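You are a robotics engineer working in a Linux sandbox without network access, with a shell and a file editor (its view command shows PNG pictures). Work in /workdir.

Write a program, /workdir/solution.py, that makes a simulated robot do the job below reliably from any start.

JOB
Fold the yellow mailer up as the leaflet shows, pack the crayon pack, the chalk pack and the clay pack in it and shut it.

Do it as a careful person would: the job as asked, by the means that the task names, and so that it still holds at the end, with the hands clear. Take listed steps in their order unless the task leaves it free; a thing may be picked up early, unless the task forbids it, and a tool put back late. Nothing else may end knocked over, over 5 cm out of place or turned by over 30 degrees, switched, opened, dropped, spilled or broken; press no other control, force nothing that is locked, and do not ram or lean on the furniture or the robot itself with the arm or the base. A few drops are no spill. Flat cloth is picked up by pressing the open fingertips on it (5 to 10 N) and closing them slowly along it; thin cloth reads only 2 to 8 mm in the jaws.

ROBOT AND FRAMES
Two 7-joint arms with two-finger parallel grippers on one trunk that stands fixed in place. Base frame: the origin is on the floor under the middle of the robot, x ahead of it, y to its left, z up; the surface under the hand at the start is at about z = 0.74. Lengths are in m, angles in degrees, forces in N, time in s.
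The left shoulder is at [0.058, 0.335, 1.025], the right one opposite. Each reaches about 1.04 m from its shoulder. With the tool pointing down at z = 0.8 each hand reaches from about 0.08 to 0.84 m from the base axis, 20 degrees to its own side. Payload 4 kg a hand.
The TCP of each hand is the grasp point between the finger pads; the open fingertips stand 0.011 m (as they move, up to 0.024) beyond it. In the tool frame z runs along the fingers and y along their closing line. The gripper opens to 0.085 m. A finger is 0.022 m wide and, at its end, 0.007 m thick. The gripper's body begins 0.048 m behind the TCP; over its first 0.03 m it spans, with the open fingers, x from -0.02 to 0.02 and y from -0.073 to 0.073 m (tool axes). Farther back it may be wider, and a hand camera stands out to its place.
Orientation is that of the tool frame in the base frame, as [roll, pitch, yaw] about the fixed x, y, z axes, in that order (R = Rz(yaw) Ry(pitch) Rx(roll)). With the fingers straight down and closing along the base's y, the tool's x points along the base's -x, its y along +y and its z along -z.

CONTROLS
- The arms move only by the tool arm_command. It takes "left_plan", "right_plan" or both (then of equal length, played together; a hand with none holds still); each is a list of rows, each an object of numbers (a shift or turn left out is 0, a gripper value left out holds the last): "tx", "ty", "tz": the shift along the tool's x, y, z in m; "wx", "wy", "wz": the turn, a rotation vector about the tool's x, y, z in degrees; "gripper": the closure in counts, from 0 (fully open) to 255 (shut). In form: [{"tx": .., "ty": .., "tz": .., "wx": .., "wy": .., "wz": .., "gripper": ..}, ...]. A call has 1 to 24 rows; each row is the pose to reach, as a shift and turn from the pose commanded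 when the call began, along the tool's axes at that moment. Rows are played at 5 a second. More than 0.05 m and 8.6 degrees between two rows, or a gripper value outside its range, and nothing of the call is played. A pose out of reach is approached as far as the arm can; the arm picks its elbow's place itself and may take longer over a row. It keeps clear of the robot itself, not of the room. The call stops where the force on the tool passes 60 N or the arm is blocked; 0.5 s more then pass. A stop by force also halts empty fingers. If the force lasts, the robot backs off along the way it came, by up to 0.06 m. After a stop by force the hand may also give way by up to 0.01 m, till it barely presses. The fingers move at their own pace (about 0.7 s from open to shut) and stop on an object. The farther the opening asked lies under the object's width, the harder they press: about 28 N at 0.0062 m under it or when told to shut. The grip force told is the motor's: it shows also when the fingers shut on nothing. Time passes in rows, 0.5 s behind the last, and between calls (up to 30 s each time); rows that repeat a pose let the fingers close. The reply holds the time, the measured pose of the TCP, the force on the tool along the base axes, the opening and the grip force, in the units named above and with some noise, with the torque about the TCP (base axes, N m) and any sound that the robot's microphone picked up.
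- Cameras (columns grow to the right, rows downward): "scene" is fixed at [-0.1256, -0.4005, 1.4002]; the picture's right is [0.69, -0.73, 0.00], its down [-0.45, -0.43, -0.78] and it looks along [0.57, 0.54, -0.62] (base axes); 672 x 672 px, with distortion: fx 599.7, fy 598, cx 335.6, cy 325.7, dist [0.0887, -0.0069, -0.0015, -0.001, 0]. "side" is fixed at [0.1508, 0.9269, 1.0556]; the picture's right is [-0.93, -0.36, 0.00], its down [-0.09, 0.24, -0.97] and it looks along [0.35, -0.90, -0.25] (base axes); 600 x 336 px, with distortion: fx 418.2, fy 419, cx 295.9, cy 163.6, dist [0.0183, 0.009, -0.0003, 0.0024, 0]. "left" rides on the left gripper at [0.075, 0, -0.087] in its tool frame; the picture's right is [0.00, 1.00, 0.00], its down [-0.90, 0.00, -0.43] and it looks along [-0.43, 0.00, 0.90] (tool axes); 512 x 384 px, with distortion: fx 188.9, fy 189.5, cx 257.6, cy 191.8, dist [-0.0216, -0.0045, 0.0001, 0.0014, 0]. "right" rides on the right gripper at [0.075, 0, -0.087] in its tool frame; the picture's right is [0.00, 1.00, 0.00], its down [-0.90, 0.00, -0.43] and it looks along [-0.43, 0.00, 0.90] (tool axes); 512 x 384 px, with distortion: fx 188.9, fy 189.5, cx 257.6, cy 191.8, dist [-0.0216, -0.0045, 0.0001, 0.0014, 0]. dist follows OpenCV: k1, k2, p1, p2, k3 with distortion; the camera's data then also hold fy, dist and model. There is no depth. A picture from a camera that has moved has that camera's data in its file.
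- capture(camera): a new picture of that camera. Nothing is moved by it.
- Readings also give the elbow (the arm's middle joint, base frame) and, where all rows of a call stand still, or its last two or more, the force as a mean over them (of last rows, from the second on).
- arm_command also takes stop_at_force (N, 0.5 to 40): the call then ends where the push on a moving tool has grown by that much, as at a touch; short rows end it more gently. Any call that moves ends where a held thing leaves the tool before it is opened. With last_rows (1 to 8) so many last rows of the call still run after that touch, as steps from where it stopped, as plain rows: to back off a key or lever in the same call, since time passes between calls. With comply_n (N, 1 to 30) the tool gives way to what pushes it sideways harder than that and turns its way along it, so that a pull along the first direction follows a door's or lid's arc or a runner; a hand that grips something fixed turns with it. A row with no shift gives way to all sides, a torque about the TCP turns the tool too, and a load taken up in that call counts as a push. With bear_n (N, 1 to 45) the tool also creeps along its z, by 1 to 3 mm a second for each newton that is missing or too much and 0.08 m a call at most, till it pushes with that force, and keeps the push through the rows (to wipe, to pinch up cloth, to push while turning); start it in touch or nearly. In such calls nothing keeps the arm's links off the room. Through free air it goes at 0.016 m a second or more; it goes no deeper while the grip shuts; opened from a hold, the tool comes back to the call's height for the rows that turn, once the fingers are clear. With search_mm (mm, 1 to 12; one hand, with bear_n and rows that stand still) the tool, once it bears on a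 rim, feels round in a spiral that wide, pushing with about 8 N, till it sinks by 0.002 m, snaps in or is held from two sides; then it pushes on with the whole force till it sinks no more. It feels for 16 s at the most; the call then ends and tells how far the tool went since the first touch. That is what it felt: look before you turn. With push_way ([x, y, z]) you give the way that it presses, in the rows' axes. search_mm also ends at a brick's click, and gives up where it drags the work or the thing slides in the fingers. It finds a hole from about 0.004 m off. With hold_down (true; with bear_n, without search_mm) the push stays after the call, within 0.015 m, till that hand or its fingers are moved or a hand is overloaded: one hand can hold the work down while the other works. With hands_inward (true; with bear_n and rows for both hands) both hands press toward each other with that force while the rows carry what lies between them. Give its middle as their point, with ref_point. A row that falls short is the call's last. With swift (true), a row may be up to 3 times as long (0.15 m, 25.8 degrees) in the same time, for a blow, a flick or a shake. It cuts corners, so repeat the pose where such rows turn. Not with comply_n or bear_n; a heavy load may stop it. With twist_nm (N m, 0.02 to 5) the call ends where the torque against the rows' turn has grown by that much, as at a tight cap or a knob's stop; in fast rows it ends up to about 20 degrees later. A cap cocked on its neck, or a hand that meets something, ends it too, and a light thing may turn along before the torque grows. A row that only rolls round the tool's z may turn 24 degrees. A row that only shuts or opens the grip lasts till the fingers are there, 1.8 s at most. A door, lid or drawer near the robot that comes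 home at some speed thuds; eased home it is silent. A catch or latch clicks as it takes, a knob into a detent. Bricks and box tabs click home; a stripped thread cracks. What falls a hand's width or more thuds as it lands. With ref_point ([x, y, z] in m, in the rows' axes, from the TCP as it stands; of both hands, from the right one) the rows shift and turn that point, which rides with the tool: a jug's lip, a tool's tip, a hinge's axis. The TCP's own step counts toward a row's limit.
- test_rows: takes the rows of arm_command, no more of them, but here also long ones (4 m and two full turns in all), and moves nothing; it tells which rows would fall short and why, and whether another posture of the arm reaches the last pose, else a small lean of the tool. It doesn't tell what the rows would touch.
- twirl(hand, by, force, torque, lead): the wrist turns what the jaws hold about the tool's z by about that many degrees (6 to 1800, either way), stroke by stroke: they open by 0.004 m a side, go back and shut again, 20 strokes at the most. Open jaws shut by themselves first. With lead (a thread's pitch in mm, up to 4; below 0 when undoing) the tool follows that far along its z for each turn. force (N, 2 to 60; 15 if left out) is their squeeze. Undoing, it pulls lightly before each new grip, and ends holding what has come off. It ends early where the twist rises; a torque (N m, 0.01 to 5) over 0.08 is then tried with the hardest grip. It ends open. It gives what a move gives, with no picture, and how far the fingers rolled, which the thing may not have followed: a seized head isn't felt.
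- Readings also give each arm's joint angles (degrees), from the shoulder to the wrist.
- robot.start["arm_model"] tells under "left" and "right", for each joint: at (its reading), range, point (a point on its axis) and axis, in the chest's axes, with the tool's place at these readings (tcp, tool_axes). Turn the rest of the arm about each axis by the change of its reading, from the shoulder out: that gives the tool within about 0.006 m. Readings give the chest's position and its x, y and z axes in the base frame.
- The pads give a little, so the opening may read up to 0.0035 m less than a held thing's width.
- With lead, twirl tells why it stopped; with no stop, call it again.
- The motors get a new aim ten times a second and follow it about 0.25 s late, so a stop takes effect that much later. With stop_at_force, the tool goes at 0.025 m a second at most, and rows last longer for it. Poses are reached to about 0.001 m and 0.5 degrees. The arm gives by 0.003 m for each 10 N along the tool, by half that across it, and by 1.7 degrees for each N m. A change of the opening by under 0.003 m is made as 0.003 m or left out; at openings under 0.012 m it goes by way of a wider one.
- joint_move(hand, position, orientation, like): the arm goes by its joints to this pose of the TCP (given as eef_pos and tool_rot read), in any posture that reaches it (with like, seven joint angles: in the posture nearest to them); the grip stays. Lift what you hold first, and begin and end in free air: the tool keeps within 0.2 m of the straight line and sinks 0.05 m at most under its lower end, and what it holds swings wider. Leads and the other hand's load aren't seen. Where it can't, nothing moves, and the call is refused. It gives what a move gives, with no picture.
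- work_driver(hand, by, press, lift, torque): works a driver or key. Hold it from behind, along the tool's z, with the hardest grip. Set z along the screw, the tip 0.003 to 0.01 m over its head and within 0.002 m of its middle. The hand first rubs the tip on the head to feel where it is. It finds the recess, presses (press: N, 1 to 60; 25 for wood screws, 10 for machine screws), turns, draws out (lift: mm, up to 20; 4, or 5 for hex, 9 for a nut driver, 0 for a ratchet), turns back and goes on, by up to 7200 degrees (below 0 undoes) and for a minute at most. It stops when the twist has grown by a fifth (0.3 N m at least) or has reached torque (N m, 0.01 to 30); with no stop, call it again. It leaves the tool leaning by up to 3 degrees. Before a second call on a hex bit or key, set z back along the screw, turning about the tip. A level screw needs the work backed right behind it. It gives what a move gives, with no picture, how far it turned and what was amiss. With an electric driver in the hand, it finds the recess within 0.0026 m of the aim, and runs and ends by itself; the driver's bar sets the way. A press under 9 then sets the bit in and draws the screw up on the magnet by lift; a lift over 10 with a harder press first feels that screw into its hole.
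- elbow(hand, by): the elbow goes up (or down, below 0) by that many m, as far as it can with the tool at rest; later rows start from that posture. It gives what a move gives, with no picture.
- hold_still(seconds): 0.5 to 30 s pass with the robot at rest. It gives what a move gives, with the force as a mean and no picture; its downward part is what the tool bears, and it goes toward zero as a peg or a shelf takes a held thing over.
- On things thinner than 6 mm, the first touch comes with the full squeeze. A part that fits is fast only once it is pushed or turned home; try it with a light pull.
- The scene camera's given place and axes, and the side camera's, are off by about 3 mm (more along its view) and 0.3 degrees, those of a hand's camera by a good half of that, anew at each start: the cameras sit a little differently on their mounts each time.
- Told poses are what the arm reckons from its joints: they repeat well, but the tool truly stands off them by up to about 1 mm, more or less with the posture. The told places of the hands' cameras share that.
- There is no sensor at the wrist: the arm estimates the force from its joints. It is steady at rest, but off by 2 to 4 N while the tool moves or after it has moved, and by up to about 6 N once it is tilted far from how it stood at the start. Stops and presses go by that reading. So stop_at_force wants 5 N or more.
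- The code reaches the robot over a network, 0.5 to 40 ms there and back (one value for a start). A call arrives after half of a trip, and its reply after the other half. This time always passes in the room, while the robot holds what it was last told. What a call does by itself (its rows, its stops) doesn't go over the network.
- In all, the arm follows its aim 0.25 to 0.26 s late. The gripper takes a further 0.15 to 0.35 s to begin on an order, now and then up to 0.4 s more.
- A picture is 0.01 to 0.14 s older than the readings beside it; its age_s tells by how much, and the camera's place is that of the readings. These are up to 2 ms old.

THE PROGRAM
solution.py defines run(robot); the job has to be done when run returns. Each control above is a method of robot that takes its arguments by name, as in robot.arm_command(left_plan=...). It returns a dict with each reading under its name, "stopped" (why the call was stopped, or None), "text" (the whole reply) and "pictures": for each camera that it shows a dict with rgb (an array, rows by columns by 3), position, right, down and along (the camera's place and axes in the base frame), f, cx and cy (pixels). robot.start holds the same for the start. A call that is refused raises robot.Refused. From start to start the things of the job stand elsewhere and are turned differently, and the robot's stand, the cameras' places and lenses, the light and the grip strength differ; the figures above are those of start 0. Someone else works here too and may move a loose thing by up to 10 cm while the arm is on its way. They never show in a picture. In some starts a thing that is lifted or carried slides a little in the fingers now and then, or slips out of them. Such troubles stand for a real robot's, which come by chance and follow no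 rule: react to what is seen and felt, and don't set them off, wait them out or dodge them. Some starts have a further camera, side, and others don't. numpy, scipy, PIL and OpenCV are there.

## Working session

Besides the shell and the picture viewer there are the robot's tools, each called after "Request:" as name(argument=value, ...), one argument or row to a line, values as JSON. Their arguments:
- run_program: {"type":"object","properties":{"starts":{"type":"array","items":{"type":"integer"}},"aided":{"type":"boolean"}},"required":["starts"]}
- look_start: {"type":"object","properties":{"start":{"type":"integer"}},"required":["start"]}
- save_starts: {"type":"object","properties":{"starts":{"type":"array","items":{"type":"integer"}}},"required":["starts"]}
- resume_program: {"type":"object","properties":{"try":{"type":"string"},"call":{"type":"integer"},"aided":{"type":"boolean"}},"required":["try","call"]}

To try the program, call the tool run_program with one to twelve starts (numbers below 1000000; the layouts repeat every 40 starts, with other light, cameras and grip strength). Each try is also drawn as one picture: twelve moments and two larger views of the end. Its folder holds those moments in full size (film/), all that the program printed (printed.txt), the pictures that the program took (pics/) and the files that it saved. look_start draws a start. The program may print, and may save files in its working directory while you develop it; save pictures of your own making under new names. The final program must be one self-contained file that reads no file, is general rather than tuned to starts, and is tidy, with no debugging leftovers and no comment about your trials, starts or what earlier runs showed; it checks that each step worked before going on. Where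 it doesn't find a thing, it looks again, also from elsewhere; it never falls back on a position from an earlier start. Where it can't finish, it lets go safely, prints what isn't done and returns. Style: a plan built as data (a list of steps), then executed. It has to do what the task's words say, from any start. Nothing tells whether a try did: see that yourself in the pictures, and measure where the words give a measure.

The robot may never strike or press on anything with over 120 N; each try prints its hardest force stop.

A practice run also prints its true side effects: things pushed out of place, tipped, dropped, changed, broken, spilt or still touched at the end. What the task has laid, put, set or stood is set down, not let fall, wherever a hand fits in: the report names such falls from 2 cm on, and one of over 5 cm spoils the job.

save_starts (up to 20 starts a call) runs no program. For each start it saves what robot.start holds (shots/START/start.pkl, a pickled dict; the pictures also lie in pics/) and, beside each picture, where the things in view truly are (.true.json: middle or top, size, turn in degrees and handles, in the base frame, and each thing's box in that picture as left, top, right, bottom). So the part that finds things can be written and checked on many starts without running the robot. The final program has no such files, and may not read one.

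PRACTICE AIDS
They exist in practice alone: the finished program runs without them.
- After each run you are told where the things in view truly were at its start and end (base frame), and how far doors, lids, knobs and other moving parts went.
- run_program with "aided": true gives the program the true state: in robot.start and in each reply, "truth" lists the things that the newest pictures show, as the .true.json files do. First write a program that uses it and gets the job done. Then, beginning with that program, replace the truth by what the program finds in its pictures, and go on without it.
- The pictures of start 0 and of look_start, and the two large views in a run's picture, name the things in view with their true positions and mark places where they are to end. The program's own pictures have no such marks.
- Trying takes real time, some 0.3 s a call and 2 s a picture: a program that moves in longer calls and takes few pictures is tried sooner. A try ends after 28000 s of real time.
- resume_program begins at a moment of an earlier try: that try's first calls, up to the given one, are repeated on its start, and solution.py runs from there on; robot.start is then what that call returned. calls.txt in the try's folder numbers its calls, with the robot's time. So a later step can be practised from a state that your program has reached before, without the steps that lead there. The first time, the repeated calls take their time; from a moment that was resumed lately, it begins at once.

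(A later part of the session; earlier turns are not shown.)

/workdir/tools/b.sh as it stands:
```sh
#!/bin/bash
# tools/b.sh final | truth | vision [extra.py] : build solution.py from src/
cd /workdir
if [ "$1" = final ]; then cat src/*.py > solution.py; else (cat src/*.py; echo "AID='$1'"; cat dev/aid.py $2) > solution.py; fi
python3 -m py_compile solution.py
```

Request:
resume_program(
  try="092_start300",
  call=276,
  aided=true,
)

```text
start 300: the program ran to its end; ended at 832 s after 270 calls; force stops 2, the hardest at 60 N; side effects: none; picture: runs/096_start300/film.png
truly, at the start (base frame, m): yellow mailer middle [0.314, 0.201, 0.741], turned -69.0 degrees; crayon pack middle [0.298, -0.11, 0.753], turned -82.0 degrees; yellow mailer inside top [0.318, 0.203, 0.743], turned -69.0 degrees; chalk pack middle [0.378, -0.104, 0.753], turned -91.0 degrees; clay pack middle [0.458, -0.098, 0.753], turned -83.0 degrees; yellow mailer lid middle [0.459, 0.258, 0.741], turned to -0.0 degrees (shut 90.0, open 0.0); yellow mailer tuck flap middle [0.527, 0.285, 0.741], turned to -0.0 degrees (shut 90.0, open 0.0); yellow mailer left lid wing middle [0.421, 0.354, 0.741], turned to 0.0 degrees (shut 90.0, open 0.0); yellow mailer back wall middle [0.388, 0.23, 0.741], turned to -0.0 degrees (shut 90.0, open 0.0); yellow mailer left back ear middle [0.346, 0.333, 0.741], turned to 0.0 degrees (shut 90.0, open 0.0); yellow mailer right lid wing middle [0.497, 0.162, 0.741], turned to 0.0 degrees (shut 90.0, open 0.0); art goods tray middle [0.378, -0.104, 0.747], turned -86.0 degrees; mailer leaflet middle [0.719, 0.239, 0.873], turned -77.0 degrees; yellow mailer right back ear middle [0.426, 0.126, 0.741], turned to 0.0 degrees (shut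 90.0, open 0.0); yellow mailer left outer wall middle [0.27, 0.316, 0.741], turned to -0.0 degrees (shut 90.0, open 0.0); green plug middle [0.477, -0.277, 0.746], turned -90.0 degrees
truly, at the end (base frame, m): yellow mailer middle [0.436, 0.246, 0.742], turned -97.0 degrees; crayon pack middle [0.298, -0.11, 0.753], turned -82.0 degrees; yellow mailer inside top [0.44, 0.246, 0.743], turned -97.0 degrees; chalk pack middle [0.378, -0.104, 0.753], turned -91.0 degrees; clay pack middle [0.458, -0.098, 0.753], turned -83.0 degrees; yellow mailer tuck flap middle [0.475, 0.242, 0.919], turned to 20.5 degrees (shut 90.0, open 0.0); yellow mailer right lid wing middle [0.471, 0.138, 0.848], turned to 1.4 degrees (shut 90.0, open 0.0); yellow mailer left lid wing middle [0.497, 0.343, 0.848], turned to 0.1 degrees (shut 90.0, open 0.0); yellow mailer right wall top middle [0.425, 0.157, 0.801], turned to 80.2 degrees (shut 90.0, open 0.0); yellow mailer lid middle [0.484, 0.24, 0.848], turned to -0.1 degrees (shut 90.0, open 0.0); yellow mailer right inner wall middle [0.425, 0.161, 0.773], turned to 99.0 degrees (shut 90.0, open 0.0); yellow mailer right outer wall middle [0.424, 0.154, 0.771], turned to 89.6 degrees (shut 90.0, open 0.0); yellow mailer left front ear middle [0.418, 0.338, 0.77], turned to 94.0 degrees (shut 90.0, open 0.0); yellow mailer right front ear middle [0.396, 0.16, 0.77], turned to 89.5 degrees (shut 90.0, open 0.0); yellow mailer right back ear middle [0.452, 0.154, 0.769], turned to 89.4 degrees (shut 90.0, open 0.0); yellow mailer left back ear middle [0.474, 0.332, 0.769], turned to 90.9 degrees (shut 90.0, open 0.0)
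truly, parts that move: yellow mailer lid turns from 90 (shut) to 0 (open) degrees: -0 at the start, -0.1 to 2.8 on the way, -0.1 at the end; yellow mailer tuck flap turns from 90 (shut) to 0 (open) degrees: -0 at the start, -0 to 21.3 on the way, 20.5 at the end; yellow mailer left lid wing turns from 90 (shut) to 0 (open) degrees: 0 at the start, 0 to 0.1 on the way, 0.1 at the end; yellow mailer back wall turns from 90 (shut) to 0 (open) degrees: -0 at the start, -0 to 91.6 on the way, 90.7 at the end; yellow mailer left back ear turns from 90 (shut) to 0 (open) degrees: 0 at the start, 0 to 101 on the way, 90.9 at the end; yellow mailer right lid wing turns from 90 (shut) to 0 (open) degrees: 0 at the start, 0 to 2.8 on the way, 1.4 at the end; yellow mailer right back ear turns from 90 (shut) to 0 (open) degrees: 0 at the start, 0 to 89.9 on the way, 89.4 at the end; yellow mailer left outer wall turns from 90 (shut) to 0 (open) degrees: -0 at the start, -0 to 0.6 on the way, 0 at the end
```

```bash
cd /workdir; cat runs/096_start300/log.txt; sed -i 's/= \[\], 0, 5.5, False/= [], 0, -4.5, False/' solution.py; grep -c "0, -4.5, False" solution.py
```

```text
[7 409s F5] start: [432.9 248.4 -96. ] fw=70 bw=67 | q0.91 [ 0.6 -0.1  0.1] 
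model row=47 rwt=61 riw=4 fw=70 bw=67 rfe=72 rbe=88
[22 433s F38] push the walls upright: [432.7 248.2 -96. ] fw=74 bw=71 rfe=88 | q0.91 [0.3 0.6 0.2] rfe-15
[37 457s F35] push the walls upright: [432.2 248.5 -96. ] rfe=88 rbe=90 lfe=94 | q0.91 [0.1 0.5 0.4] rfe-14
[52 482s F36] push the walls upright: [432.2 248.7 -96. ] rfe=88 rbe=90 lfe=94 | q0.90 [ 0.  -0.1  0.6] rfe-14
   [62] stopped in row 2 (left hand): the force on the tool passed its limit at 60 N (the readings are from after the stop); the commanded pose is now the mea
Trouble with 'lock the right side': stopped in row 2 (left hand): the force on the tool passed its limit at 60 N (the readings are from after the stop); the commanded pose is now the measured one
[71 507s F42] push the walls upright: [430.6 246.8 -98. ] lid=1 rfe=88 rbe=90 lfe=94 | q0.91 [0.  0.5 0.2] rfe-13
[86 533s F39] push the walls upright: [430.  247.4 -98. ] rfe=88 rbe=90 lfe=94 | q0.91 [0.2 0.1 0.4] rfe-11
[101 558s F42] push the walls upright: [429.7 247.4 -98. ] rfe=88 rbe=90 lfe=94 | q0.90 [-0.1  0.4  0.5] rfe-10
[116 583s F39] push the walls upright: [429.5 247.4 -98. ] rfe=88 rbe=90 lfe=94 | q0.91 [0.4 0.3 0.5] rfe-9
   glance [82. 84.] true [82.3 85.5] place 5.5
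   [132] stopped in row 4 (right hand): the held thing left the tool; the commanded pose is now the measured one
   [133] stopped in row 2 (left hand): the force on the tool changed by as much as was asked; the commanded pose now lies on the row's line, as far along as th
Trouble with 'lock the right side': something is in the way of the right hand
[142 621s F44] push the walls upright: [ 425.4  247.8 -101. ] lid=0 rfe=86 rbe=90 row=51 riw=34 lfe=94 | q0.87 [ 1.1 -0.1  0.8] rfe-5 rwt-4 riw+81 lfe-4
[151 639s F6] bring the mailer back: [435. 249. -95.] rfe=86 rwt=61 riw=34 lfe=94 | q0.88 [ 1.1 -0.2  0.4] rfe-4 rwt-6 riw+81
[166 662s F39] push the walls upright: [435. 249. -95.] rfe=88 rwt=61 riw=34 lfe=94 llw=0 | q0.88 [ 0.9 -0.1  0.5] rfe-6 rwt-8 riw+81 lfe-4
[181 686s F37] push the walls upright: [435. 249. -95.] rfe=88 rwt=61 riw=34 lfe=94 llw=0 | q0.88 [ 0.5 -0.1  0.7] rfe-6 rwt-9 riw+81 lfe-4
Trouble with 'lock the right side': the ears have buckled sideways
   [193] stopped in row 1 (left hand): the force on the tool passed its limit at 60 N (the readings are from after the stop); the commanded pose is now the mea
While letting go: stopped in row 1 (left hand): the force on the tool passed its limit at 60 N (the readings are from after the stop); the commanded pose is now the measured one
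   [194] left hand out of reach, approached as far as the arm can: row 1
[202 713s F47] push the walls upright: [ 423.  256. -103.] rfe=88 rwt=61 riw=33 lfe=94 llw=0 | q0.89 [ 0.8 -0.4  0.2] rfe-6 rwt-16 riw+82
[211 733s F4] bring the mailer back: [435.5 248.  -95. ] rfe=88 rwt=61 riw=33 lfe=94 | q0.90 [ 1.  -0.2  0.2] rfe-6 rwt-17 riw+83
[226 758s F37] push the walls upright: [435. 248. -95.] bw=71 rfe=88 rwt=61 riw=33 lfe=94 llw=0 | q0.89 [ 0.8 -0.1  0.4] rfe-6 rwt-17 riw+83
[240 782s F32] push the walls upright: [435. 248. -95.] rfe=88 rwt=61 riw=33 lfe=94 llw=0 | q0.88 [0.5 0.1 0.5] rfe-7 rwt-17 riw+83
   glance [81. 89.] true [80.8 90.2] place 5.5
   [262] heard: click
[270 832s F38] push the walls upright: [435.7 246.4 -97. ] fw=84 bw=88 lid=-0 rfe=90 row=90 rwt=80 riw=99 lfe=94 llw=0 | q0.92 [-1.  -0.4 -0.2] rfe-8 rwt+28 riw-15
1
```

Request:
resume_program(
  try="092_start300",
  call=276,
  aided=true,
)

```text
start 300: the program ran to its end; ended at 859 s after 286 calls; force stops 0; side effects: none; picture: runs/097_start300/film.png
truly, at the start (base frame, m): yellow mailer middle [0.314, 0.201, 0.741], turned -69.0 degrees; crayon pack middle [0.298, -0.11, 0.753], turned -82.0 degrees; yellow mailer inside top [0.318, 0.203, 0.743], turned -69.0 degrees; chalk pack middle [0.378, -0.104, 0.753], turned -91.0 degrees; clay pack middle [0.458, -0.098, 0.753], turned -83.0 degrees; yellow mailer lid middle [0.459, 0.258, 0.741], turned to -0.0 degrees (shut 90.0, open 0.0); yellow mailer tuck flap middle [0.527, 0.285, 0.741], turned to -0.0 degrees (shut 90.0, open 0.0); yellow mailer left lid wing middle [0.421, 0.354, 0.741], turned to 0.0 degrees (shut 90.0, open 0.0); yellow mailer back wall middle [0.388, 0.23, 0.741], turned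 to -0.0 degrees (shut 90.0, open 0.0); yellow mailer left back ear middle [0.346, 0.333, 0.741], turned to 0.0 degrees (shut 90.0, open 0.0); yellow mailer right lid wing middle [0.497, 0.162, 0.741], turned to 0.0 degrees (shut 90.0, open 0.0); art goods tray middle [0.378, -0.104, 0.747], turned -86.0 degrees; mailer leaflet middle [0.719, 0.239, 0.873], turned -77.0 degrees; yellow mailer right back ear middle [0.426, 0.126, 0.741], turned to 0.0 degrees (shut 90.0, open 0.0); yellow mailer left outer wall middle [0.27, 0.316, 0.741], turned to -0.0 degrees (shut 90.0, open 0.0); green plug middle [0.477, -0.277, 0.746], turned -90.0 degrees
truly, at the end (base frame, m): yellow mailer middle [0.434, 0.249, 0.741], turned -95.0 degrees; crayon pack middle [0.298, -0.11, 0.753], turned -82.0 degrees; yellow mailer inside top [0.438, 0.249, 0.743], turned -95.0 degrees; chalk pack middle [0.378, -0.104, 0.753], turned -91.0 degrees; clay pack middle [0.458, -0.098, 0.753], turned -83.0 degrees; yellow mailer tuck flap middle [0.477, 0.245, 0.919], turned to 21.2 degrees (shut 90.0, open 0.0); yellow mailer left lid wing middle [0.494, 0.348, 0.848], turned to 0.1 degrees (shut 90.0, open 0.0); yellow mailer right lid wing middle [0.477, 0.142, 0.848], turned to 1.4 degrees (shut 90.0, open 0.0); yellow mailer right wall top middle [0.427, 0.159, 0.8], turned to 93.9 degrees (shut 90.0, open 0.0); yellow mailer lid middle [0.486, 0.245, 0.848], turned to 1.2 degrees (shut 90.0, open 0.0); yellow mailer right outer wall middle [0.427, 0.156, 0.771], turned to 89.6 degrees (shut 90.0, open 0.0); yellow mailer left front ear middle [0.414, 0.341, 0.769], turned to 89.1 degrees (shut 90.0, open 0.0); yellow mailer right inner wall middle [0.427, 0.163, 0.771], turned to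 85.3 degrees (shut 90.0, open 0.0); yellow mailer right front ear middle [0.4, 0.161, 0.769], turned to 89.4 degrees (shut 90.0, open 0.0); yellow mailer left back ear middle [0.47, 0.337, 0.77], turned to 89.1 degrees (shut 90.0, open 0.0); yellow mailer right back ear middle [0.456, 0.157, 0.77], turned to 89.7 degrees (shut 90.0, open 0.0)
truly, parts that move: yellow mailer lid turns from 90 (shut) to 0 (open) degrees: -0 at the start, -0 to 3.5 on the way, 1.2 at the end; yellow mailer tuck flap turns from 90 (shut) to 0 (open) degrees: -0 at the start, -0 to 21.3 on the way, 21.2 at the end; yellow mailer left lid wing turns from 90 (shut) to 0 (open) degrees: 0 at the start, 0 to 0.1 on the way, 0.1 at the end; yellow mailer back wall turns from 90 (shut) to 0 (open) degrees: -0 at the start, -0 to 91.1 on the way, 87.3 at the end; yellow mailer left back ear turns from 90 (shut) to 0 (open) degrees: 0 at the start, 0 to 93.8 on the way, 89.1 at the end; yellow mailer right lid wing turns from 90 (shut) to 0 (open) degrees: 0 at the start, 0 to 1.6 on the way, 1.4 at the end; yellow mailer right back ear turns from 90 (shut) to 0 (open) degrees: 0 at the start, 0 to 90.1 on the way, 89.7 at the end; yellow mailer left outer wall turns from 90 (shut) to 0 (open) degrees: -0 at the start, -0 to 0.9 on the way, 0.9 at the end
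```

```bash
cd /workdir; cat runs/097_start300/log.txt; tools/b.sh final
```

```text
[7 409s F5] start: [432.9 248.4 -96. ] fw=70 bw=67 | q0.91 [ 0.6 -0.1  0.1] 
model row=47 rwt=61 riw=4 fw=70 bw=67 rfe=72 rbe=88
[22 434s F41] push the walls upright: [432.4 249.  -96. ] fw=74 bw=71 rfe=88 | q0.91 [ 0.3 -0.3  0.2] rfe-15
[37 457s F40] push the walls upright: [431.9 249.  -96. ] rfe=88 rbe=90 lfe=94 | q0.91 [ 0.3 -0.1  0.3] rfe-14
[52 479s F41] push the walls upright: [431.4 249.  -96. ] rfe=88 rbe=90 lfe=94 | q0.91 [0.4 0.2 0.5] rfe-13
   glance [82. 68.] true [91.3 69.9] place -4.5
Trouble with 'lock the right side': an ear isn't between the jaws
[69 500s F9] push the walls upright: [429.  250.4 -95. ] rfe=88 rbe=90 | q0.86 [ 0.7 -0.  -0.3] rfe-12 rwt+44 riw+51
[83 524s F32] push the walls upright: [428.  250.5 -95. ] bw=71 rfe=88 rbe=90 rwt=60 riw=3 | q0.87 [ 0.3  0.6 -0.1] rfe-11 rbe-4 rwt+44 riw+51
[97 548s F33] push the walls upright: [427.  250.5 -95. ] rfe=88 rbe=90 rwt=61 riw=3 lfe=90 | q0.86 [0.9 0.3 0.1] rfe-10 rbe-4 rwt+45 riw+51
[111 571s F36] push the walls upright: [426.  250.8 -95. ] rfe=88 rbe=90 rwt=61 riw=3 lfe=90 | q0.85 [0.8 0.3 0.3] rfe-9 rwt+45 riw+51 lfe-4
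   glance [82. 64.] true [90.  66.6] place -2.5
Trouble with 'lock the right side': an ear isn't between the jaws
[127 591s F10] push the walls upright: [423.4 253.  -95. ] bw=66 lid=1 rfe=88 rbe=90 rwt=61 riw=3 lfe=89 lbe=88 | q0.88 [ 0.5 -0.5  0.6] rfe-9 rbe-4 rwt+45 riw+53
[141 614s F36] push the walls upright: [422.9 253.  -94. ] bw=71 rfe=88 rbe=90 rwt=61 riw=3 lfe=89 lbe=88 | q0.85 [ 0.5  0.  -0.2] rfe-8 rwt+46 riw+53
[155 639s F33] push the walls upright: [421.6 253.3 -94. ] rfe=88 rbe=90 rwt=61 riw=3 lfe=89 llw=0 | q0.86 [ 0.7  0.2 -0.1] rfe-8 rwt+46 riw+53 lfe-4
[169 662s F37] push the walls upright: [420.9 253.8 -94. ] rfe=88 rbe=90 rwt=61 riw=3 lfe=89 | q0.85 [ 0.4 -0.   0. ] rfe-8 rwt+46 riw+53 lfe-4
   glance [80. 84.] true [90.6 86.4] place -0.5
   [181] stopped in row 3 (right hand): the force on the tool changed by as much as was asked; the commanded pose now lies on the row's line, as far along as t
Trouble with 'lock the right side': something is in the way of the right hand
[190 695s F14] push the walls upright: [421.3 256.1 -94. ] rfe=89 rbe=90 row=51 rwt=61 riw=4 lfe=90 lbe=90 | q0.90 [ 0.4 -0.4  0.2] rfe-9 row+5 rwt-57 riw+56 lfe-5
[204 717s F34] push the walls upright: [420.1 255.5 -94. ] lid=1 rfe=89 rbe=90 row=51 rwt=61 riw=4 lfe=90 | q0.89 [0.4 0.6 0.3] rfe-9 row+5 rwt-57 riw+56 lfe-5
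[218 740s F34] push the walls upright: [420.1 256.  -94. ] lid=1 rfe=89 row=50 rwt=61 riw=4 lfe=90 | q0.90 [-0.3 -0.2  0.5] rfe-8 row+5 rwt-57 riw+55 lfe-5
[227 760s F4] bring the mailer back: [435.8 248.  -95. ] lid=1 rfe=89 row=50 rwt=61 riw=4 lfe=90 | q0.91 [-0.1  0.2  0. ] rfe-9 row+5 rwt-57 riw+55 lfe-5
[242 784s F39] bring the mailer back: [435. 248. -95.] bw=71 lid=1 rfe=89 row=50 rwt=61 riw=4 lfe=90 | q0.90 [0.1 0.4 0.3] rfe-8 row+5 rwt-57 riw+55 lfe-4
[257 809s F39] bring the mailer back: [434.8 248.3 -95. ] lid=1 rfe=89 row=49 rwt=61 riw=4 lfe=90 | q0.91 [-0.3  0.2  0.4] rfe-8 row+5 rwt-57 riw+55 lfe-5
   glance [81. 82.] true [89.5 85.5] place -0.5
   [273] stopped in row 3 (right hand): the held thing left the tool; the commanded pose is now the measured one
   [280] heard: click
[286 859s F29] bring the mailer back: [434.6 249.  -95. ] fw=82 bw=85 lid=1 rfe=89 rbe=90 row=90 rwt=94 riw=85 lfe=89 | q0.91 [-1.8 -0.6  0. ] lid+4 rfe-8 rwt+12
```

```bash
cd /workdir; tools/b.sh final; awk 'length>120' solution.py; grep -c "PRACTICE\|pickle\|open(" solution.py; diff solution.py solution_092.py | grep -c '^[<>]'; grep -n "pinch_place" solution.py; cp solution.py solution_098.py; cp -r src src_098
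```

```text
0
50
698:        self.pictures, self.attempts, self.pinch_place, self.tops_pressed = [], 0, 0.5, False
1110:    middle = cell.pinch_place + 0.2 * (front - back)
1135:        cell.pinch_place += 2 * np.sign(front - back)
```

Request:
run_program(
  starts=[300,322,326,328,331,333,335,338,341,343,349,357],
  aided=false,
)

```text
start 300: the program ran to its end; ended at 722 s after 488 calls; force stops 0; side effects: none; picture: runs/098_start300/film.png
truly, at the start (base frame, m): yellow mailer middle [0.314, 0.201, 0.741], turned -69.0 degrees; crayon pack middle [0.298, -0.11, 0.753], turned -82.0 degrees; yellow mailer inside top [0.318, 0.203, 0.743], turned -69.0 degrees; chalk pack middle [0.378, -0.104, 0.753], turned -91.0 degrees; clay pack middle [0.458, -0.098, 0.753], turned -83.0 degrees; yellow mailer lid middle [0.459, 0.258, 0.741], turned to -0.0 degrees (shut 90.0, open 0.0); yellow mailer tuck flap middle [0.527, 0.285, 0.741], turned to -0.0 degrees (shut 90.0, open 0.0); yellow mailer left lid wing middle [0.421, 0.354, 0.741], turned to 0.0 degrees (shut 90.0, open 0.0); yellow mailer back wall middle [0.388, 0.23, 0.741], turned to -0.0 degrees (shut 90.0, open 0.0); yellow mailer left back ear middle [0.346, 0.333, 0.741], turned to 0.0 degrees (shut 90.0, open 0.0); yellow mailer right lid wing middle [0.497, 0.162, 0.741], turned to 0.0 degrees (shut 90.0, open 0.0); art goods tray middle [0.378, -0.104, 0.747], turned -86.0 degrees; mailer leaflet middle [0.719, 0.239, 0.873], turned -77.0 degrees; yellow mailer right back ear middle [0.426, 0.126, 0.741], turned to 0.0 degrees (shut 90.0, open 0.0); yellow mailer left outer wall middle [0.27, 0.316, 0.741], turned to -0.0 degrees (shut 90.0, open 0.0); green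 plug middle [0.477, -0.277, 0.746], turned -90.0 degrees
truly, at the end (base frame, m): yellow mailer middle [0.465, 0.132, 0.741], turned -95.0 degrees; crayon pack middle [0.472, 0.181, 0.751], turned -5.0 degrees; yellow mailer inside top [0.469, 0.132, 0.743], turned -95.0 degrees; chalk pack middle [0.462, 0.082, 0.751], turned -6.0 degrees; clay pack middle [0.468, 0.131, 0.751], turned -6.0 degrees; yellow mailer left wall top middle [0.473, 0.222, 0.8], turned to 94.4 degrees (shut 90.0, open 0.0); yellow mailer right wall top middle [0.457, 0.042, 0.8], turned to 94.1 degrees (shut 90.0, open 0.0); yellow mailer left lid wing middle [0.473, 0.212, 0.777], turned to 93.7 degrees (shut 90.0, open 0.0); yellow mailer right lid wing middle [0.459, 0.052, 0.777], turned to 93.3 degrees (shut 90.0, open 0.0); yellow mailer left outer wall middle [0.473, 0.225, 0.771], turned to 89.6 degrees (shut 90.0, open 0.0); yellow mailer right outer wall middle [0.457, 0.039, 0.771], turned to 89.6 degrees (shut 90.0, open 0.0); yellow mailer left front ear middle [0.445, 0.225, 0.77], turned to 89.4 degrees (shut 90.0, open 0.0); yellow mailer left inner wall middle [0.472, 0.218, 0.771], turned to 84.9 degrees (shut 90.0, open 0.0); yellow mailer right front ear middle [0.429, 0.045, 0.77], turned to 89.4 degrees (shut 90.0, open 0.0); yellow mailer right inner wall middle [0.457, 0.046, 0.771], turned to 85.2 degrees (shut 90.0, open 0.0); yellow mailer left back ear middle [0.5, 0.22, 0.769], turned to 89.4 degrees (shut 90.0, open 0.0)
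truly, parts that move: yellow mailer lid turns from 90 (shut) to 0 (open) degrees: -0 at the start, -12.9 to 91.5 on the way, 91.5 at the end; yellow mailer tuck flap turns from 90 (shut) to 0 (open) degrees: -0 at the start, -0 to 124.9 on the way, 88.1 at the end; yellow mailer left lid wing turns from 90 (shut) to 0 (open) degrees: 0 at the start, 0 to 172 on the way, 93.7 at the end; yellow mailer back wall turns from 90 (shut) to 0 (open) degrees: -0 at the start, -0 to 145.1 on the way, 91.3 at the end; yellow mailer left back ear turns from 90 (shut) to 0 (open) degrees: 0 at the start, -16.5 to 172 on the way, 89.4 at the end; yellow mailer right lid wing turns from 90 (shut) to 0 (open) degrees: 0 at the start, 0 to 172 on the way, 93.3 at the end; yellow mailer right back ear turns from 90 (shut) to 0 (open) degrees: 0 at the start, -16.7 to 172 on the way, 89.4 at the end; yellow mailer left outer wall turns from 90 (shut) to 0 (open) degrees: -0 at the start, -0.1 to 90.4 on the way, 89.6 at the end
Done: lay the blank straight
Done: crease the right inner wall
Done: crease the left inner wall
Done: crease the tuck flap
Done: bring the front wall onto the table
Done: crease the front wall
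Done: fold the front wall up
Done: bring the tuck flap within reach
Done: fold the back wall up
Done: bring the sides within reach
Done: fold the right front ear in
Done: fold the right back ear in
Done: fold the left front ear in
Done: fold the left back ear in
Done: push the walls upright
Done: roll the right side over
Done: lock the right side
Done: roll the left side over
Done: lock the left side
Done: press the sides' tops flat
Done: turn the wrists back
Done: bring the box near the packs
Done: fold the right wing in
Done: fold the left wing in
Done: pack the crayon pack
Done: push the crayon pack aside
Done: pack the chalk pack
Done: push the chalk pack aside
Done: pack the clay pack
Done: turn the wrists back
Done: fold the tuck flap
Done: shut the lid

start 322: the program ran to its end; ended at 735 s after 485 calls; force stops 0; side effects: none; picture: runs/098_start322/film.png
truly, at the start (base frame, m): yellow mailer middle [0.329, 0.181, 0.741], turned -101.0 degrees; crayon pack middle [0.31, -0.171, 0.753], turned -71.0 degrees; yellow mailer inside top [0.333, 0.18, 0.743], turned -101.0 degrees; chalk pack middle [0.387, -0.151, 0.753], turned -80.0 degrees; clay pack middle [0.465, -0.131, 0.753], turned -72.0 degrees; green plug middle [0.477, -0.327, 0.746], turned -90.0 degrees; yellow mailer left lid wing middle [0.502, 0.252, 0.741], turned to 0.0 degrees (shut 90.0, open 0.0); yellow mailer left back ear middle [0.427, 0.275, 0.741], turned to 0.0 degrees (shut 90.0, open 0.0); art goods tray middle [0.387, -0.151, 0.747], turned -75.0 degrees; green plug middle [0.477, -0.353, 0.746], turned -90.0 degrees; green lead middle [0.591, -0.34, 0.743]; yellow mailer left outer wall middle [0.353, 0.302, 0.741], turned to -0.0 degrees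 (shut 90.0, open 0.0); yellow mailer left wall top middle [0.36, 0.334, 0.741], turned to -0.0 degrees (shut 90.0, open 0.0); blue plug middle [0.477, -0.387, 0.746], turned -90.0 degrees; yellow mailer lid middle [0.481, 0.15, 0.741], turned to -0.0 degrees (shut 90.0, open 0.0); yellow mailer back wall middle [0.406, 0.165, 0.741], turned to -0.0 degrees (shut 90.0, open 0.0)
truly, at the end (base frame, m): yellow mailer middle [0.462, 0.133, 0.741], turned -95.0 degrees; crayon pack middle [0.471, 0.18, 0.751], turned -13.0 degrees; yellow mailer inside top [0.466, 0.133, 0.743], turned -95.0 degrees; chalk pack middle [0.461, 0.083, 0.751], turned 2.0 degrees; clay pack middle [0.465, 0.133, 0.751], turned -8.0 degrees; yellow mailer right wall top middle [0.455, 0.044, 0.8], turned to 94.1 degrees (shut 90.0, open 0.0); yellow mailer left wall top middle [0.469, 0.223, 0.8], turned to 94.0 degrees (shut 90.0, open 0.0); yellow mailer right lid wing middle [0.457, 0.053, 0.777], turned to 93.0 degrees (shut 90.0, open 0.0); yellow mailer left lid wing middle [0.47, 0.214, 0.777], turned to 93.7 degrees (shut 90.0, open 0.0); yellow mailer right outer wall middle [0.454, 0.04, 0.771], turned to 89.6 degrees (shut 90.0, open 0.0); yellow mailer left outer wall middle [0.47, 0.227, 0.771], turned to 89.6 degrees (shut 90.0, open 0.0); yellow mailer right front ear middle [0.427, 0.046, 0.77], turned to 89.4 degrees (shut 90.0, open 0.0); yellow mailer right inner wall middle [0.455, 0.047, 0.771], turned to 85.2 degrees (shut 90.0, open 0.0); yellow mailer left front ear middle [0.441, 0.226, 0.77], turned to 89.4 degrees (shut 90.0, open 0.0); yellow mailer left inner wall middle [0.469, 0.22, 0.771], turned to 85.2 degrees (shut 90.0, open 0.0); yellow mailer right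 back ear middle [0.482, 0.041, 0.769], turned to 89.4 degrees (shut 90.0, open 0.0)
truly, parts that move: yellow mailer left lid wing turns from 90 (shut) to 0 (open) degrees: 0 at the start, 0 to 172 on the way, 93.7 at the end; yellow mailer left back ear turns from 90 (shut) to 0 (open) degrees: 0 at the start, -16 to 172 on the way, 89.4 at the end; yellow mailer left outer wall turns from 90 (shut) to 0 (open) degrees: -0 at the start, -0.1 to 90.4 on the way, 89.6 at the end; yellow mailer left wall top turns from 90 (shut) to 0 (open) degrees: -0 at the start, -0 to 108 on the way, 94 at the end; yellow mailer lid turns from 90 (shut) to 0 (open) degrees: -0 at the start, -12.7 to 91.5 on the way, 91.5 at the end; yellow mailer back wall turns from 90 (shut) to 0 (open) degrees: -0 at the start, -0 to 144.9 on the way, 91.3 at the end; yellow mailer left inner wall turns from 90 (shut) to 0 (open) degrees: -0 at the start, -0.1 to 109.2 on the way, 85.2 at the end; yellow mailer right lid wing turns from 90 (shut) to 0 (open) degrees: 0 at the start, 0 to 172 on the way, 93 at the end
Done: lay the blank straight
Done: crease the right inner wall
Done: crease the left inner wall
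Done: crease the tuck flap
Done: bring the front wall onto the table
Done: crease the front wall
Done: fold the front wall up
Done: bring the tuck flap within reach
Done: fold the back wall up
Done: bring the sides within reach
Done: fold the right front ear in
Done: fold the right back ear in
Done: fold the left front ear in
Done: fold the left back ear in
Done: push the walls upright
Done: roll the right side over
Done: lock the right side
Done: roll the left side over
Done: lock the left side
Done: press the sides' tops flat
Done: turn the wrists back
Done: bring the box near the packs
Done: fold the right wing in
Done: fold the left wing in
Done: pack the crayon pack
Done: push the crayon pack aside
Done: pack the chalk pack
Done: push the chalk pack aside
Done: pack the clay pack
Done: turn the wrists back
Done: fold the tuck flap
Done: shut the lid

start 326: the program ran to its end; ended at 755 s after 487 calls; force stops 0; side effects: none; picture: runs/098_start326/film.png
truly, at the start (base frame, m): yellow mailer middle [0.347, 0.157, 0.741], turned -104.0 degrees; crayon pack middle [0.358, -0.146, 0.753], turned -78.0 degrees; yellow mailer inside top [0.351, 0.156, 0.743], turned -104.0 degrees; chalk pack middle [0.438, -0.135, 0.753], turned -87.0 degrees; clay pack middle [0.517, -0.123, 0.753], turned -79.0 degrees; art goods tray middle [0.438, -0.135, 0.747], turned -82.0 degrees; yellow mailer left lid wing middle [0.522, 0.22, 0.741], turned to 0.0 degrees (shut 90.0, open 0.0); yellow mailer left back ear middle [0.448, 0.247, 0.741], turned to 0.0 degrees (shut 90.0, open 0.0); yellow mailer lid middle [0.498, 0.12, 0.741], turned to -0.0 degrees (shut 90.0, open 0.0); yellow mailer back wall middle [0.423, 0.138, 0.741], turned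 to -0.0 degrees (shut 90.0, open 0.0); mailer leaflet middle [0.73, 0.152, 0.873], turned -97.0 degrees; yellow mailer tuck flap middle [0.569, 0.103, 0.741], turned to -0.0 degrees (shut 90.0, open 0.0); green plug middle [0.477, -0.327, 0.746], turned -90.0 degrees; yellow mailer left outer wall middle [0.376, 0.276, 0.741], turned to -0.0 degrees (shut 90.0, open 0.0); yellow mailer right lid wing middle [0.473, 0.02, 0.741], turned to 0.0 degrees (shut 90.0, open 0.0); yellow mailer left wall top middle [0.384, 0.308, 0.741], turned to -0.0 degrees (shut 90.0, open 0.0)
truly, at the end (base frame, m): yellow mailer middle [0.463, 0.135, 0.741], turned -94.0 degrees; crayon pack middle [0.473, 0.186, 0.751], turned -12.0 degrees; yellow mailer inside top [0.467, 0.135, 0.743], turned -94.0 degrees; chalk pack middle [0.466, 0.089, 0.751], turned 3.0 degrees; clay pack middle [0.467, 0.138, 0.759], turned -4.0 degrees; yellow mailer left wall top middle [0.47, 0.225, 0.8], turned to 94.6 degrees (shut 90.0, open 0.0); yellow mailer right wall top middle [0.457, 0.045, 0.8], turned to 94.0 degrees (shut 90.0, open 0.0); yellow mailer left lid wing middle [0.471, 0.215, 0.777], turned to 93.6 degrees (shut 90.0, open 0.0); yellow mailer right lid wing middle [0.459, 0.054, 0.777], turned to 93.0 degrees (shut 90.0, open 0.0); yellow mailer left outer wall middle [0.471, 0.228, 0.771], turned to 89.6 degrees (shut 90.0, open 0.0); yellow mailer left front ear middle [0.442, 0.227, 0.77], turned to 89.4 degrees (shut 90.0, open 0.0); yellow mailer left inner wall middle [0.47, 0.221, 0.771], turned to 84.7 degrees (shut 90.0, open 0.0); yellow mailer right outer wall middle [0.456, 0.042, 0.771], turned to 89.6 degrees (shut 90.0, open 0.0); yellow mailer right front ear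 middle [0.429, 0.047, 0.77], turned to 89.4 degrees (shut 90.0, open 0.0); yellow mailer right inner wall middle [0.457, 0.049, 0.771], turned to 85.2 degrees (shut 90.0, open 0.0); yellow mailer left back ear middle [0.497, 0.223, 0.769], turned to 89.4 degrees (shut 90.0, open 0.0)
truly, parts that move: yellow mailer left lid wing turns from 90 (shut) to 0 (open) degrees: 0 at the start, 0 to 172 on the way, 93.6 at the end; yellow mailer left back ear turns from 90 (shut) to 0 (open) degrees: 0 at the start, -14 to 172 on the way, 89.4 at the end; yellow mailer lid turns from 90 (shut) to 0 (open) degrees: -0 at the start, -12.5 to 91.5 on the way, 91.5 at the end; yellow mailer back wall turns from 90 (shut) to 0 (open) degrees: -0 at the start, -0 to 144.1 on the way, 91.3 at the end; yellow mailer tuck flap turns from 90 (shut) to 0 (open) degrees: -0 at the start, -0 to 115.5 on the way, 88.1 at the end; yellow mailer left outer wall turns from 90 (shut) to 0 (open) degrees: -0 at the start, -0.1 to 90.4 on the way, 89.6 at the end; yellow mailer right lid wing turns from 90 (shut) to 0 (open) degrees: 0 at the start, 0 to 172 on the way, 93 at the end; yellow mailer left wall top turns from 90 (shut) to 0 (open) degrees: -0 at the start, -0 to 108.2 on the way, 94.6 at the end
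Done: lay the blank straight
Done: crease the right inner wall
Done: crease the left inner wall
Done: crease the tuck flap
Done: bring the front wall onto the table
Done: crease the front wall
Done: fold the front wall up
Done: bring the tuck flap within reach
Done: fold the back wall up
Done: bring the sides within reach
Done: fold the right front ear in
Done: fold the right back ear in
Done: fold the left front ear in
Done: fold the left back ear in
Done: push the walls upright
Done: roll the right side over
Done: lock the right side
Done: roll the left side over
Done: lock the left side
Done: press the sides' tops flat
Done: turn the wrists back
Done: bring the box near the packs
Done: fold the right wing in
Done: fold the left wing in
Done: pack the crayon pack
Done: push the crayon pack aside
Done: pack the chalk pack
Done: push the chalk pack aside
Done: pack the clay pack
Done: turn the wrists back
Done: fold the tuck flap
Done: shut the lid

start 328: the program ran to its end; ended at 765 s after 492 calls; force stops 0; side effects: none; picture: runs/098_start328/film.png
truly, at the start (base frame, m): yellow mailer middle [0.336, 0.179, 0.741], turned -120.0 degrees; crayon pack middle [0.299, -0.171, 0.753], turned -73.0 degrees; yellow mailer inside top [0.339, 0.177, 0.743], turned -120.0 degrees; chalk pack middle [0.377, -0.154, 0.753], turned -82.0 degrees; clay pack middle [0.455, -0.136, 0.753], turned -74.0 degrees; yellow mailer left lid wing middle [0.522, 0.192, 0.741], turned to 0.0 degrees (shut 90.0, open 0.0); yellow mailer left back ear middle [0.457, 0.237, 0.741], turned to 0.0 degrees (shut 90.0, open 0.0); yellow mailer left outer wall middle [0.396, 0.286, 0.741], turned to -0.0 degrees (shut 90.0, open 0.0); yellow mailer lid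 middle [0.471, 0.102, 0.741], turned to -0.0 degrees (shut 90.0, open 0.0); yellow mailer back wall middle [0.404, 0.14, 0.741], turned to -0.0 degrees (shut 90.0, open 0.0); yellow mailer left wall top middle [0.412, 0.314, 0.741], turned to -0.0 degrees (shut 90.0, open 0.0); yellow mailer left inner wall middle [0.428, 0.342, 0.741], turned to -0.0 degrees (shut 90.0, open 0.0); yellow mailer tuck flap middle [0.535, 0.066, 0.741], turned to -0.0 degrees (shut 90.0, open 0.0); yellow mailer left front ear middle [0.323, 0.313, 0.741], turned to -0.0 degrees (shut 90.0, open 0.0); mailer leaflet middle [0.765, 0.139, 0.873], turned -90.0 degrees; yellow mailer right lid wing middle [0.42, 0.012, 0.741], turned to 0.0 degrees (shut 90.0, open 0.0)
truly, at the end (base frame, m): yellow mailer middle [0.464, 0.131, 0.741], turned -94.0 degrees; crayon pack middle [0.472, 0.175, 0.751], turned -11.0 degrees; yellow mailer inside top [0.468, 0.131, 0.743], turned -94.0 degrees; chalk pack middle [0.461, 0.08, 0.751], turned -8.0 degrees; clay pack middle [0.467, 0.128, 0.751], turned -8.0 degrees; yellow mailer left wall top middle [0.471, 0.221, 0.8], turned to 94.3 degrees (shut 90.0, open 0.0); yellow mailer right wall top middle [0.458, 0.041, 0.8], turned to 94.0 degrees (shut 90.0, open 0.0); yellow mailer left lid wing middle [0.472, 0.211, 0.777], turned to 93.7 degrees (shut 90.0, open 0.0); yellow mailer right lid wing middle [0.46, 0.05, 0.777], turned to 93.2 degrees (shut 90.0, open 0.0); yellow mailer left outer wall middle [0.471, 0.224, 0.771], turned to 89.6 degrees (shut 90.0, open 0.0); yellow mailer right outer wall middle [0.458, 0.038, 0.771], turned to 89.5 degrees (shut 90.0, open 0.0); yellow mailer left front ear middle [0.443, 0.223, 0.77], turned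 to 89.4 degrees (shut 90.0, open 0.0); yellow mailer left inner wall middle [0.471, 0.217, 0.771], turned to 84.9 degrees (shut 90.0, open 0.0); yellow mailer right front ear middle [0.43, 0.043, 0.77], turned to 89.4 degrees (shut 90.0, open 0.0); yellow mailer right inner wall middle [0.458, 0.045, 0.771], turned to 85.3 degrees (shut 90.0, open 0.0); yellow mailer left back ear middle [0.498, 0.219, 0.769], turned to 89.4 degrees (shut 90.0, open 0.0)
truly, parts that move: yellow mailer left lid wing turns from 90 (shut) to 0 (open) degrees: 0 at the start, 0 to 172 on the way, 93.7 at the end; yellow mailer left back ear turns from 90 (shut) to 0 (open) degrees: 0 at the start, -15.6 to 172 on the way, 89.4 at the end; yellow mailer left outer wall turns from 90 (shut) to 0 (open) degrees: -0 at the start, -0.1 to 90.4 on the way, 89.6 at the end; yellow mailer lid turns from 90 (shut) to 0 (open) degrees: -0 at the start, -11.8 to 91.5 on the way, 91.5 at the end; yellow mailer back wall turns from 90 (shut) to 0 (open) degrees: -0 at the start, -0 to 144.9 on the way, 91.3 at the end; yellow mailer left wall top turns from 90 (shut) to 0 (open) degrees: -0 at the start, -0 to 108.4 on the way, 94.3 at the end; yellow mailer left inner wall turns from 90 (shut) to 0 (open) degrees: -0 at the start, -0.1 to 109.4 on the way, 84.9 at the end; yellow mailer tuck flap turns from 90 (shut) to 0 (open) degrees: -0 at the start, -0 to 122.2 on the way, 88.1 at the end
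Done: lay the blank straight
Done: crease the right inner wall
Done: crease the left inner wall
Done: crease the tuck flap
Done: bring the front wall onto the table
Done: crease the front wall
Done: fold the front wall up
Done: bring the tuck flap within reach
Done: fold the back wall up
Done: bring the sides within reach
Done: fold the right front ear in
Done: fold the right back ear in
Done: fold the left front ear in
Done: fold the left back ear in
Done: push the walls upright
Done: roll the right side over
Done: lock the right side
Done: roll the left side over
Done: lock the left side
Done: press the sides' tops flat
Done: turn the wrists back
Done: bring the box near the packs
Done: fold the right wing in
Done: fold the left wing in
Done: pack the crayon pack
Done: push the crayon pack aside
Done: pack the chalk pack
Done: push the chalk pack aside
Done: pack the clay pack
Done: turn the wrists back
Done: fold the tuck flap
Done: shut the lid

start 331: the program ran to its end; ended at 775 s after 490 calls; force stops 0; side effects: none; picture: runs/098_start331/film.png
truly, at the start (base frame, m): yellow mailer middle [0.4, 0.11, 0.741], turned -116.0 degrees; crayon pack middle [0.414, -0.206, 0.753], turned -94.0 degrees; yellow mailer inside top [0.403, 0.109, 0.743], turned -116.0 degrees; chalk pack middle [0.493, -0.217, 0.753], turned -103.0 degrees; clay pack middle [0.572, -0.229, 0.753], turned -95.0 degrees; yellow mailer left back ear middle [0.518, 0.177, 0.741], turned to 0.0 degrees (shut 90.0, open 0.0); yellow mailer left outer wall middle [0.454, 0.221, 0.741], turned to -0.0 degrees (shut 90.0, open 0.0); yellow mailer left wall top middle [0.468, 0.251, 0.741], turned to -0.0 degrees (shut 90.0, open 0.0); yellow mailer left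 lid wing middle [0.585, 0.136, 0.741], turned to 0.0 degrees (shut 90.0, open 0.0); yellow mailer left inner wall middle [0.482, 0.279, 0.741], turned to -0.0 degrees (shut 90.0, open 0.0); yellow mailer back wall middle [0.471, 0.076, 0.741], turned to -0.0 degrees (shut 90.0, open 0.0); yellow mailer left front ear middle [0.379, 0.244, 0.741], turned to -0.0 degrees (shut 90.0, open 0.0); yellow mailer lid middle [0.54, 0.043, 0.741], turned to -0.0 degrees (shut 90.0, open 0.0); yellow mailer front wall middle [0.33, 0.145, 0.741], turned to 0.0 degrees (shut 90.0, open 0.0); yellow mailer tuck flap middle [0.606, 0.011, 0.741], turned to -0.0 degrees (shut 90.0, open 0.0); art goods tray middle [0.493, -0.217, 0.747], turned -98.0 degrees
truly, at the end (base frame, m): yellow mailer middle [0.468, 0.153, 0.741], turned -95.0 degrees; crayon pack middle [0.475, 0.202, 0.751], turned -7.0 degrees; yellow mailer inside top [0.472, 0.152, 0.743], turned -95.0 degrees; chalk pack middle [0.469, 0.102, 0.751], turned 0.0 degrees; clay pack middle [0.472, 0.152, 0.751], turned -4.0 degrees; yellow mailer left wall top middle [0.476, 0.242, 0.8], turned to 94.3 degrees (shut 90.0, open 0.0); yellow mailer right wall top middle [0.461, 0.063, 0.8], turned to 93.8 degrees (shut 90.0, open 0.0); yellow mailer left lid wing middle [0.476, 0.233, 0.777], turned to 93.7 degrees (shut 90.0, open 0.0); yellow mailer right lid wing middle [0.463, 0.072, 0.777], turned to 93.7 degrees (shut 90.0, open 0.0); yellow mailer left outer wall middle [0.476, 0.246, 0.771], turned to 89.6 degrees (shut 90.0, open 0.0); yellow mailer right outer wall middle [0.461, 0.059, 0.771], turned to 89.5 degrees (shut 90.0, open 0.0); yellow mailer right front ear middle [0.433, 0.065, 0.77], turned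 to 89.4 degrees (shut 90.0, open 0.0); yellow mailer left front ear middle [0.448, 0.245, 0.77], turned to 89.4 degrees (shut 90.0, open 0.0); yellow mailer left inner wall middle [0.475, 0.239, 0.771], turned to 85.0 degrees (shut 90.0, open 0.0); yellow mailer right inner wall middle [0.461, 0.066, 0.771], turned to 85.4 degrees (shut 90.0, open 0.0); yellow mailer left back ear middle [0.503, 0.24, 0.769], turned to 89.4 degrees (shut 90.0, open 0.0)
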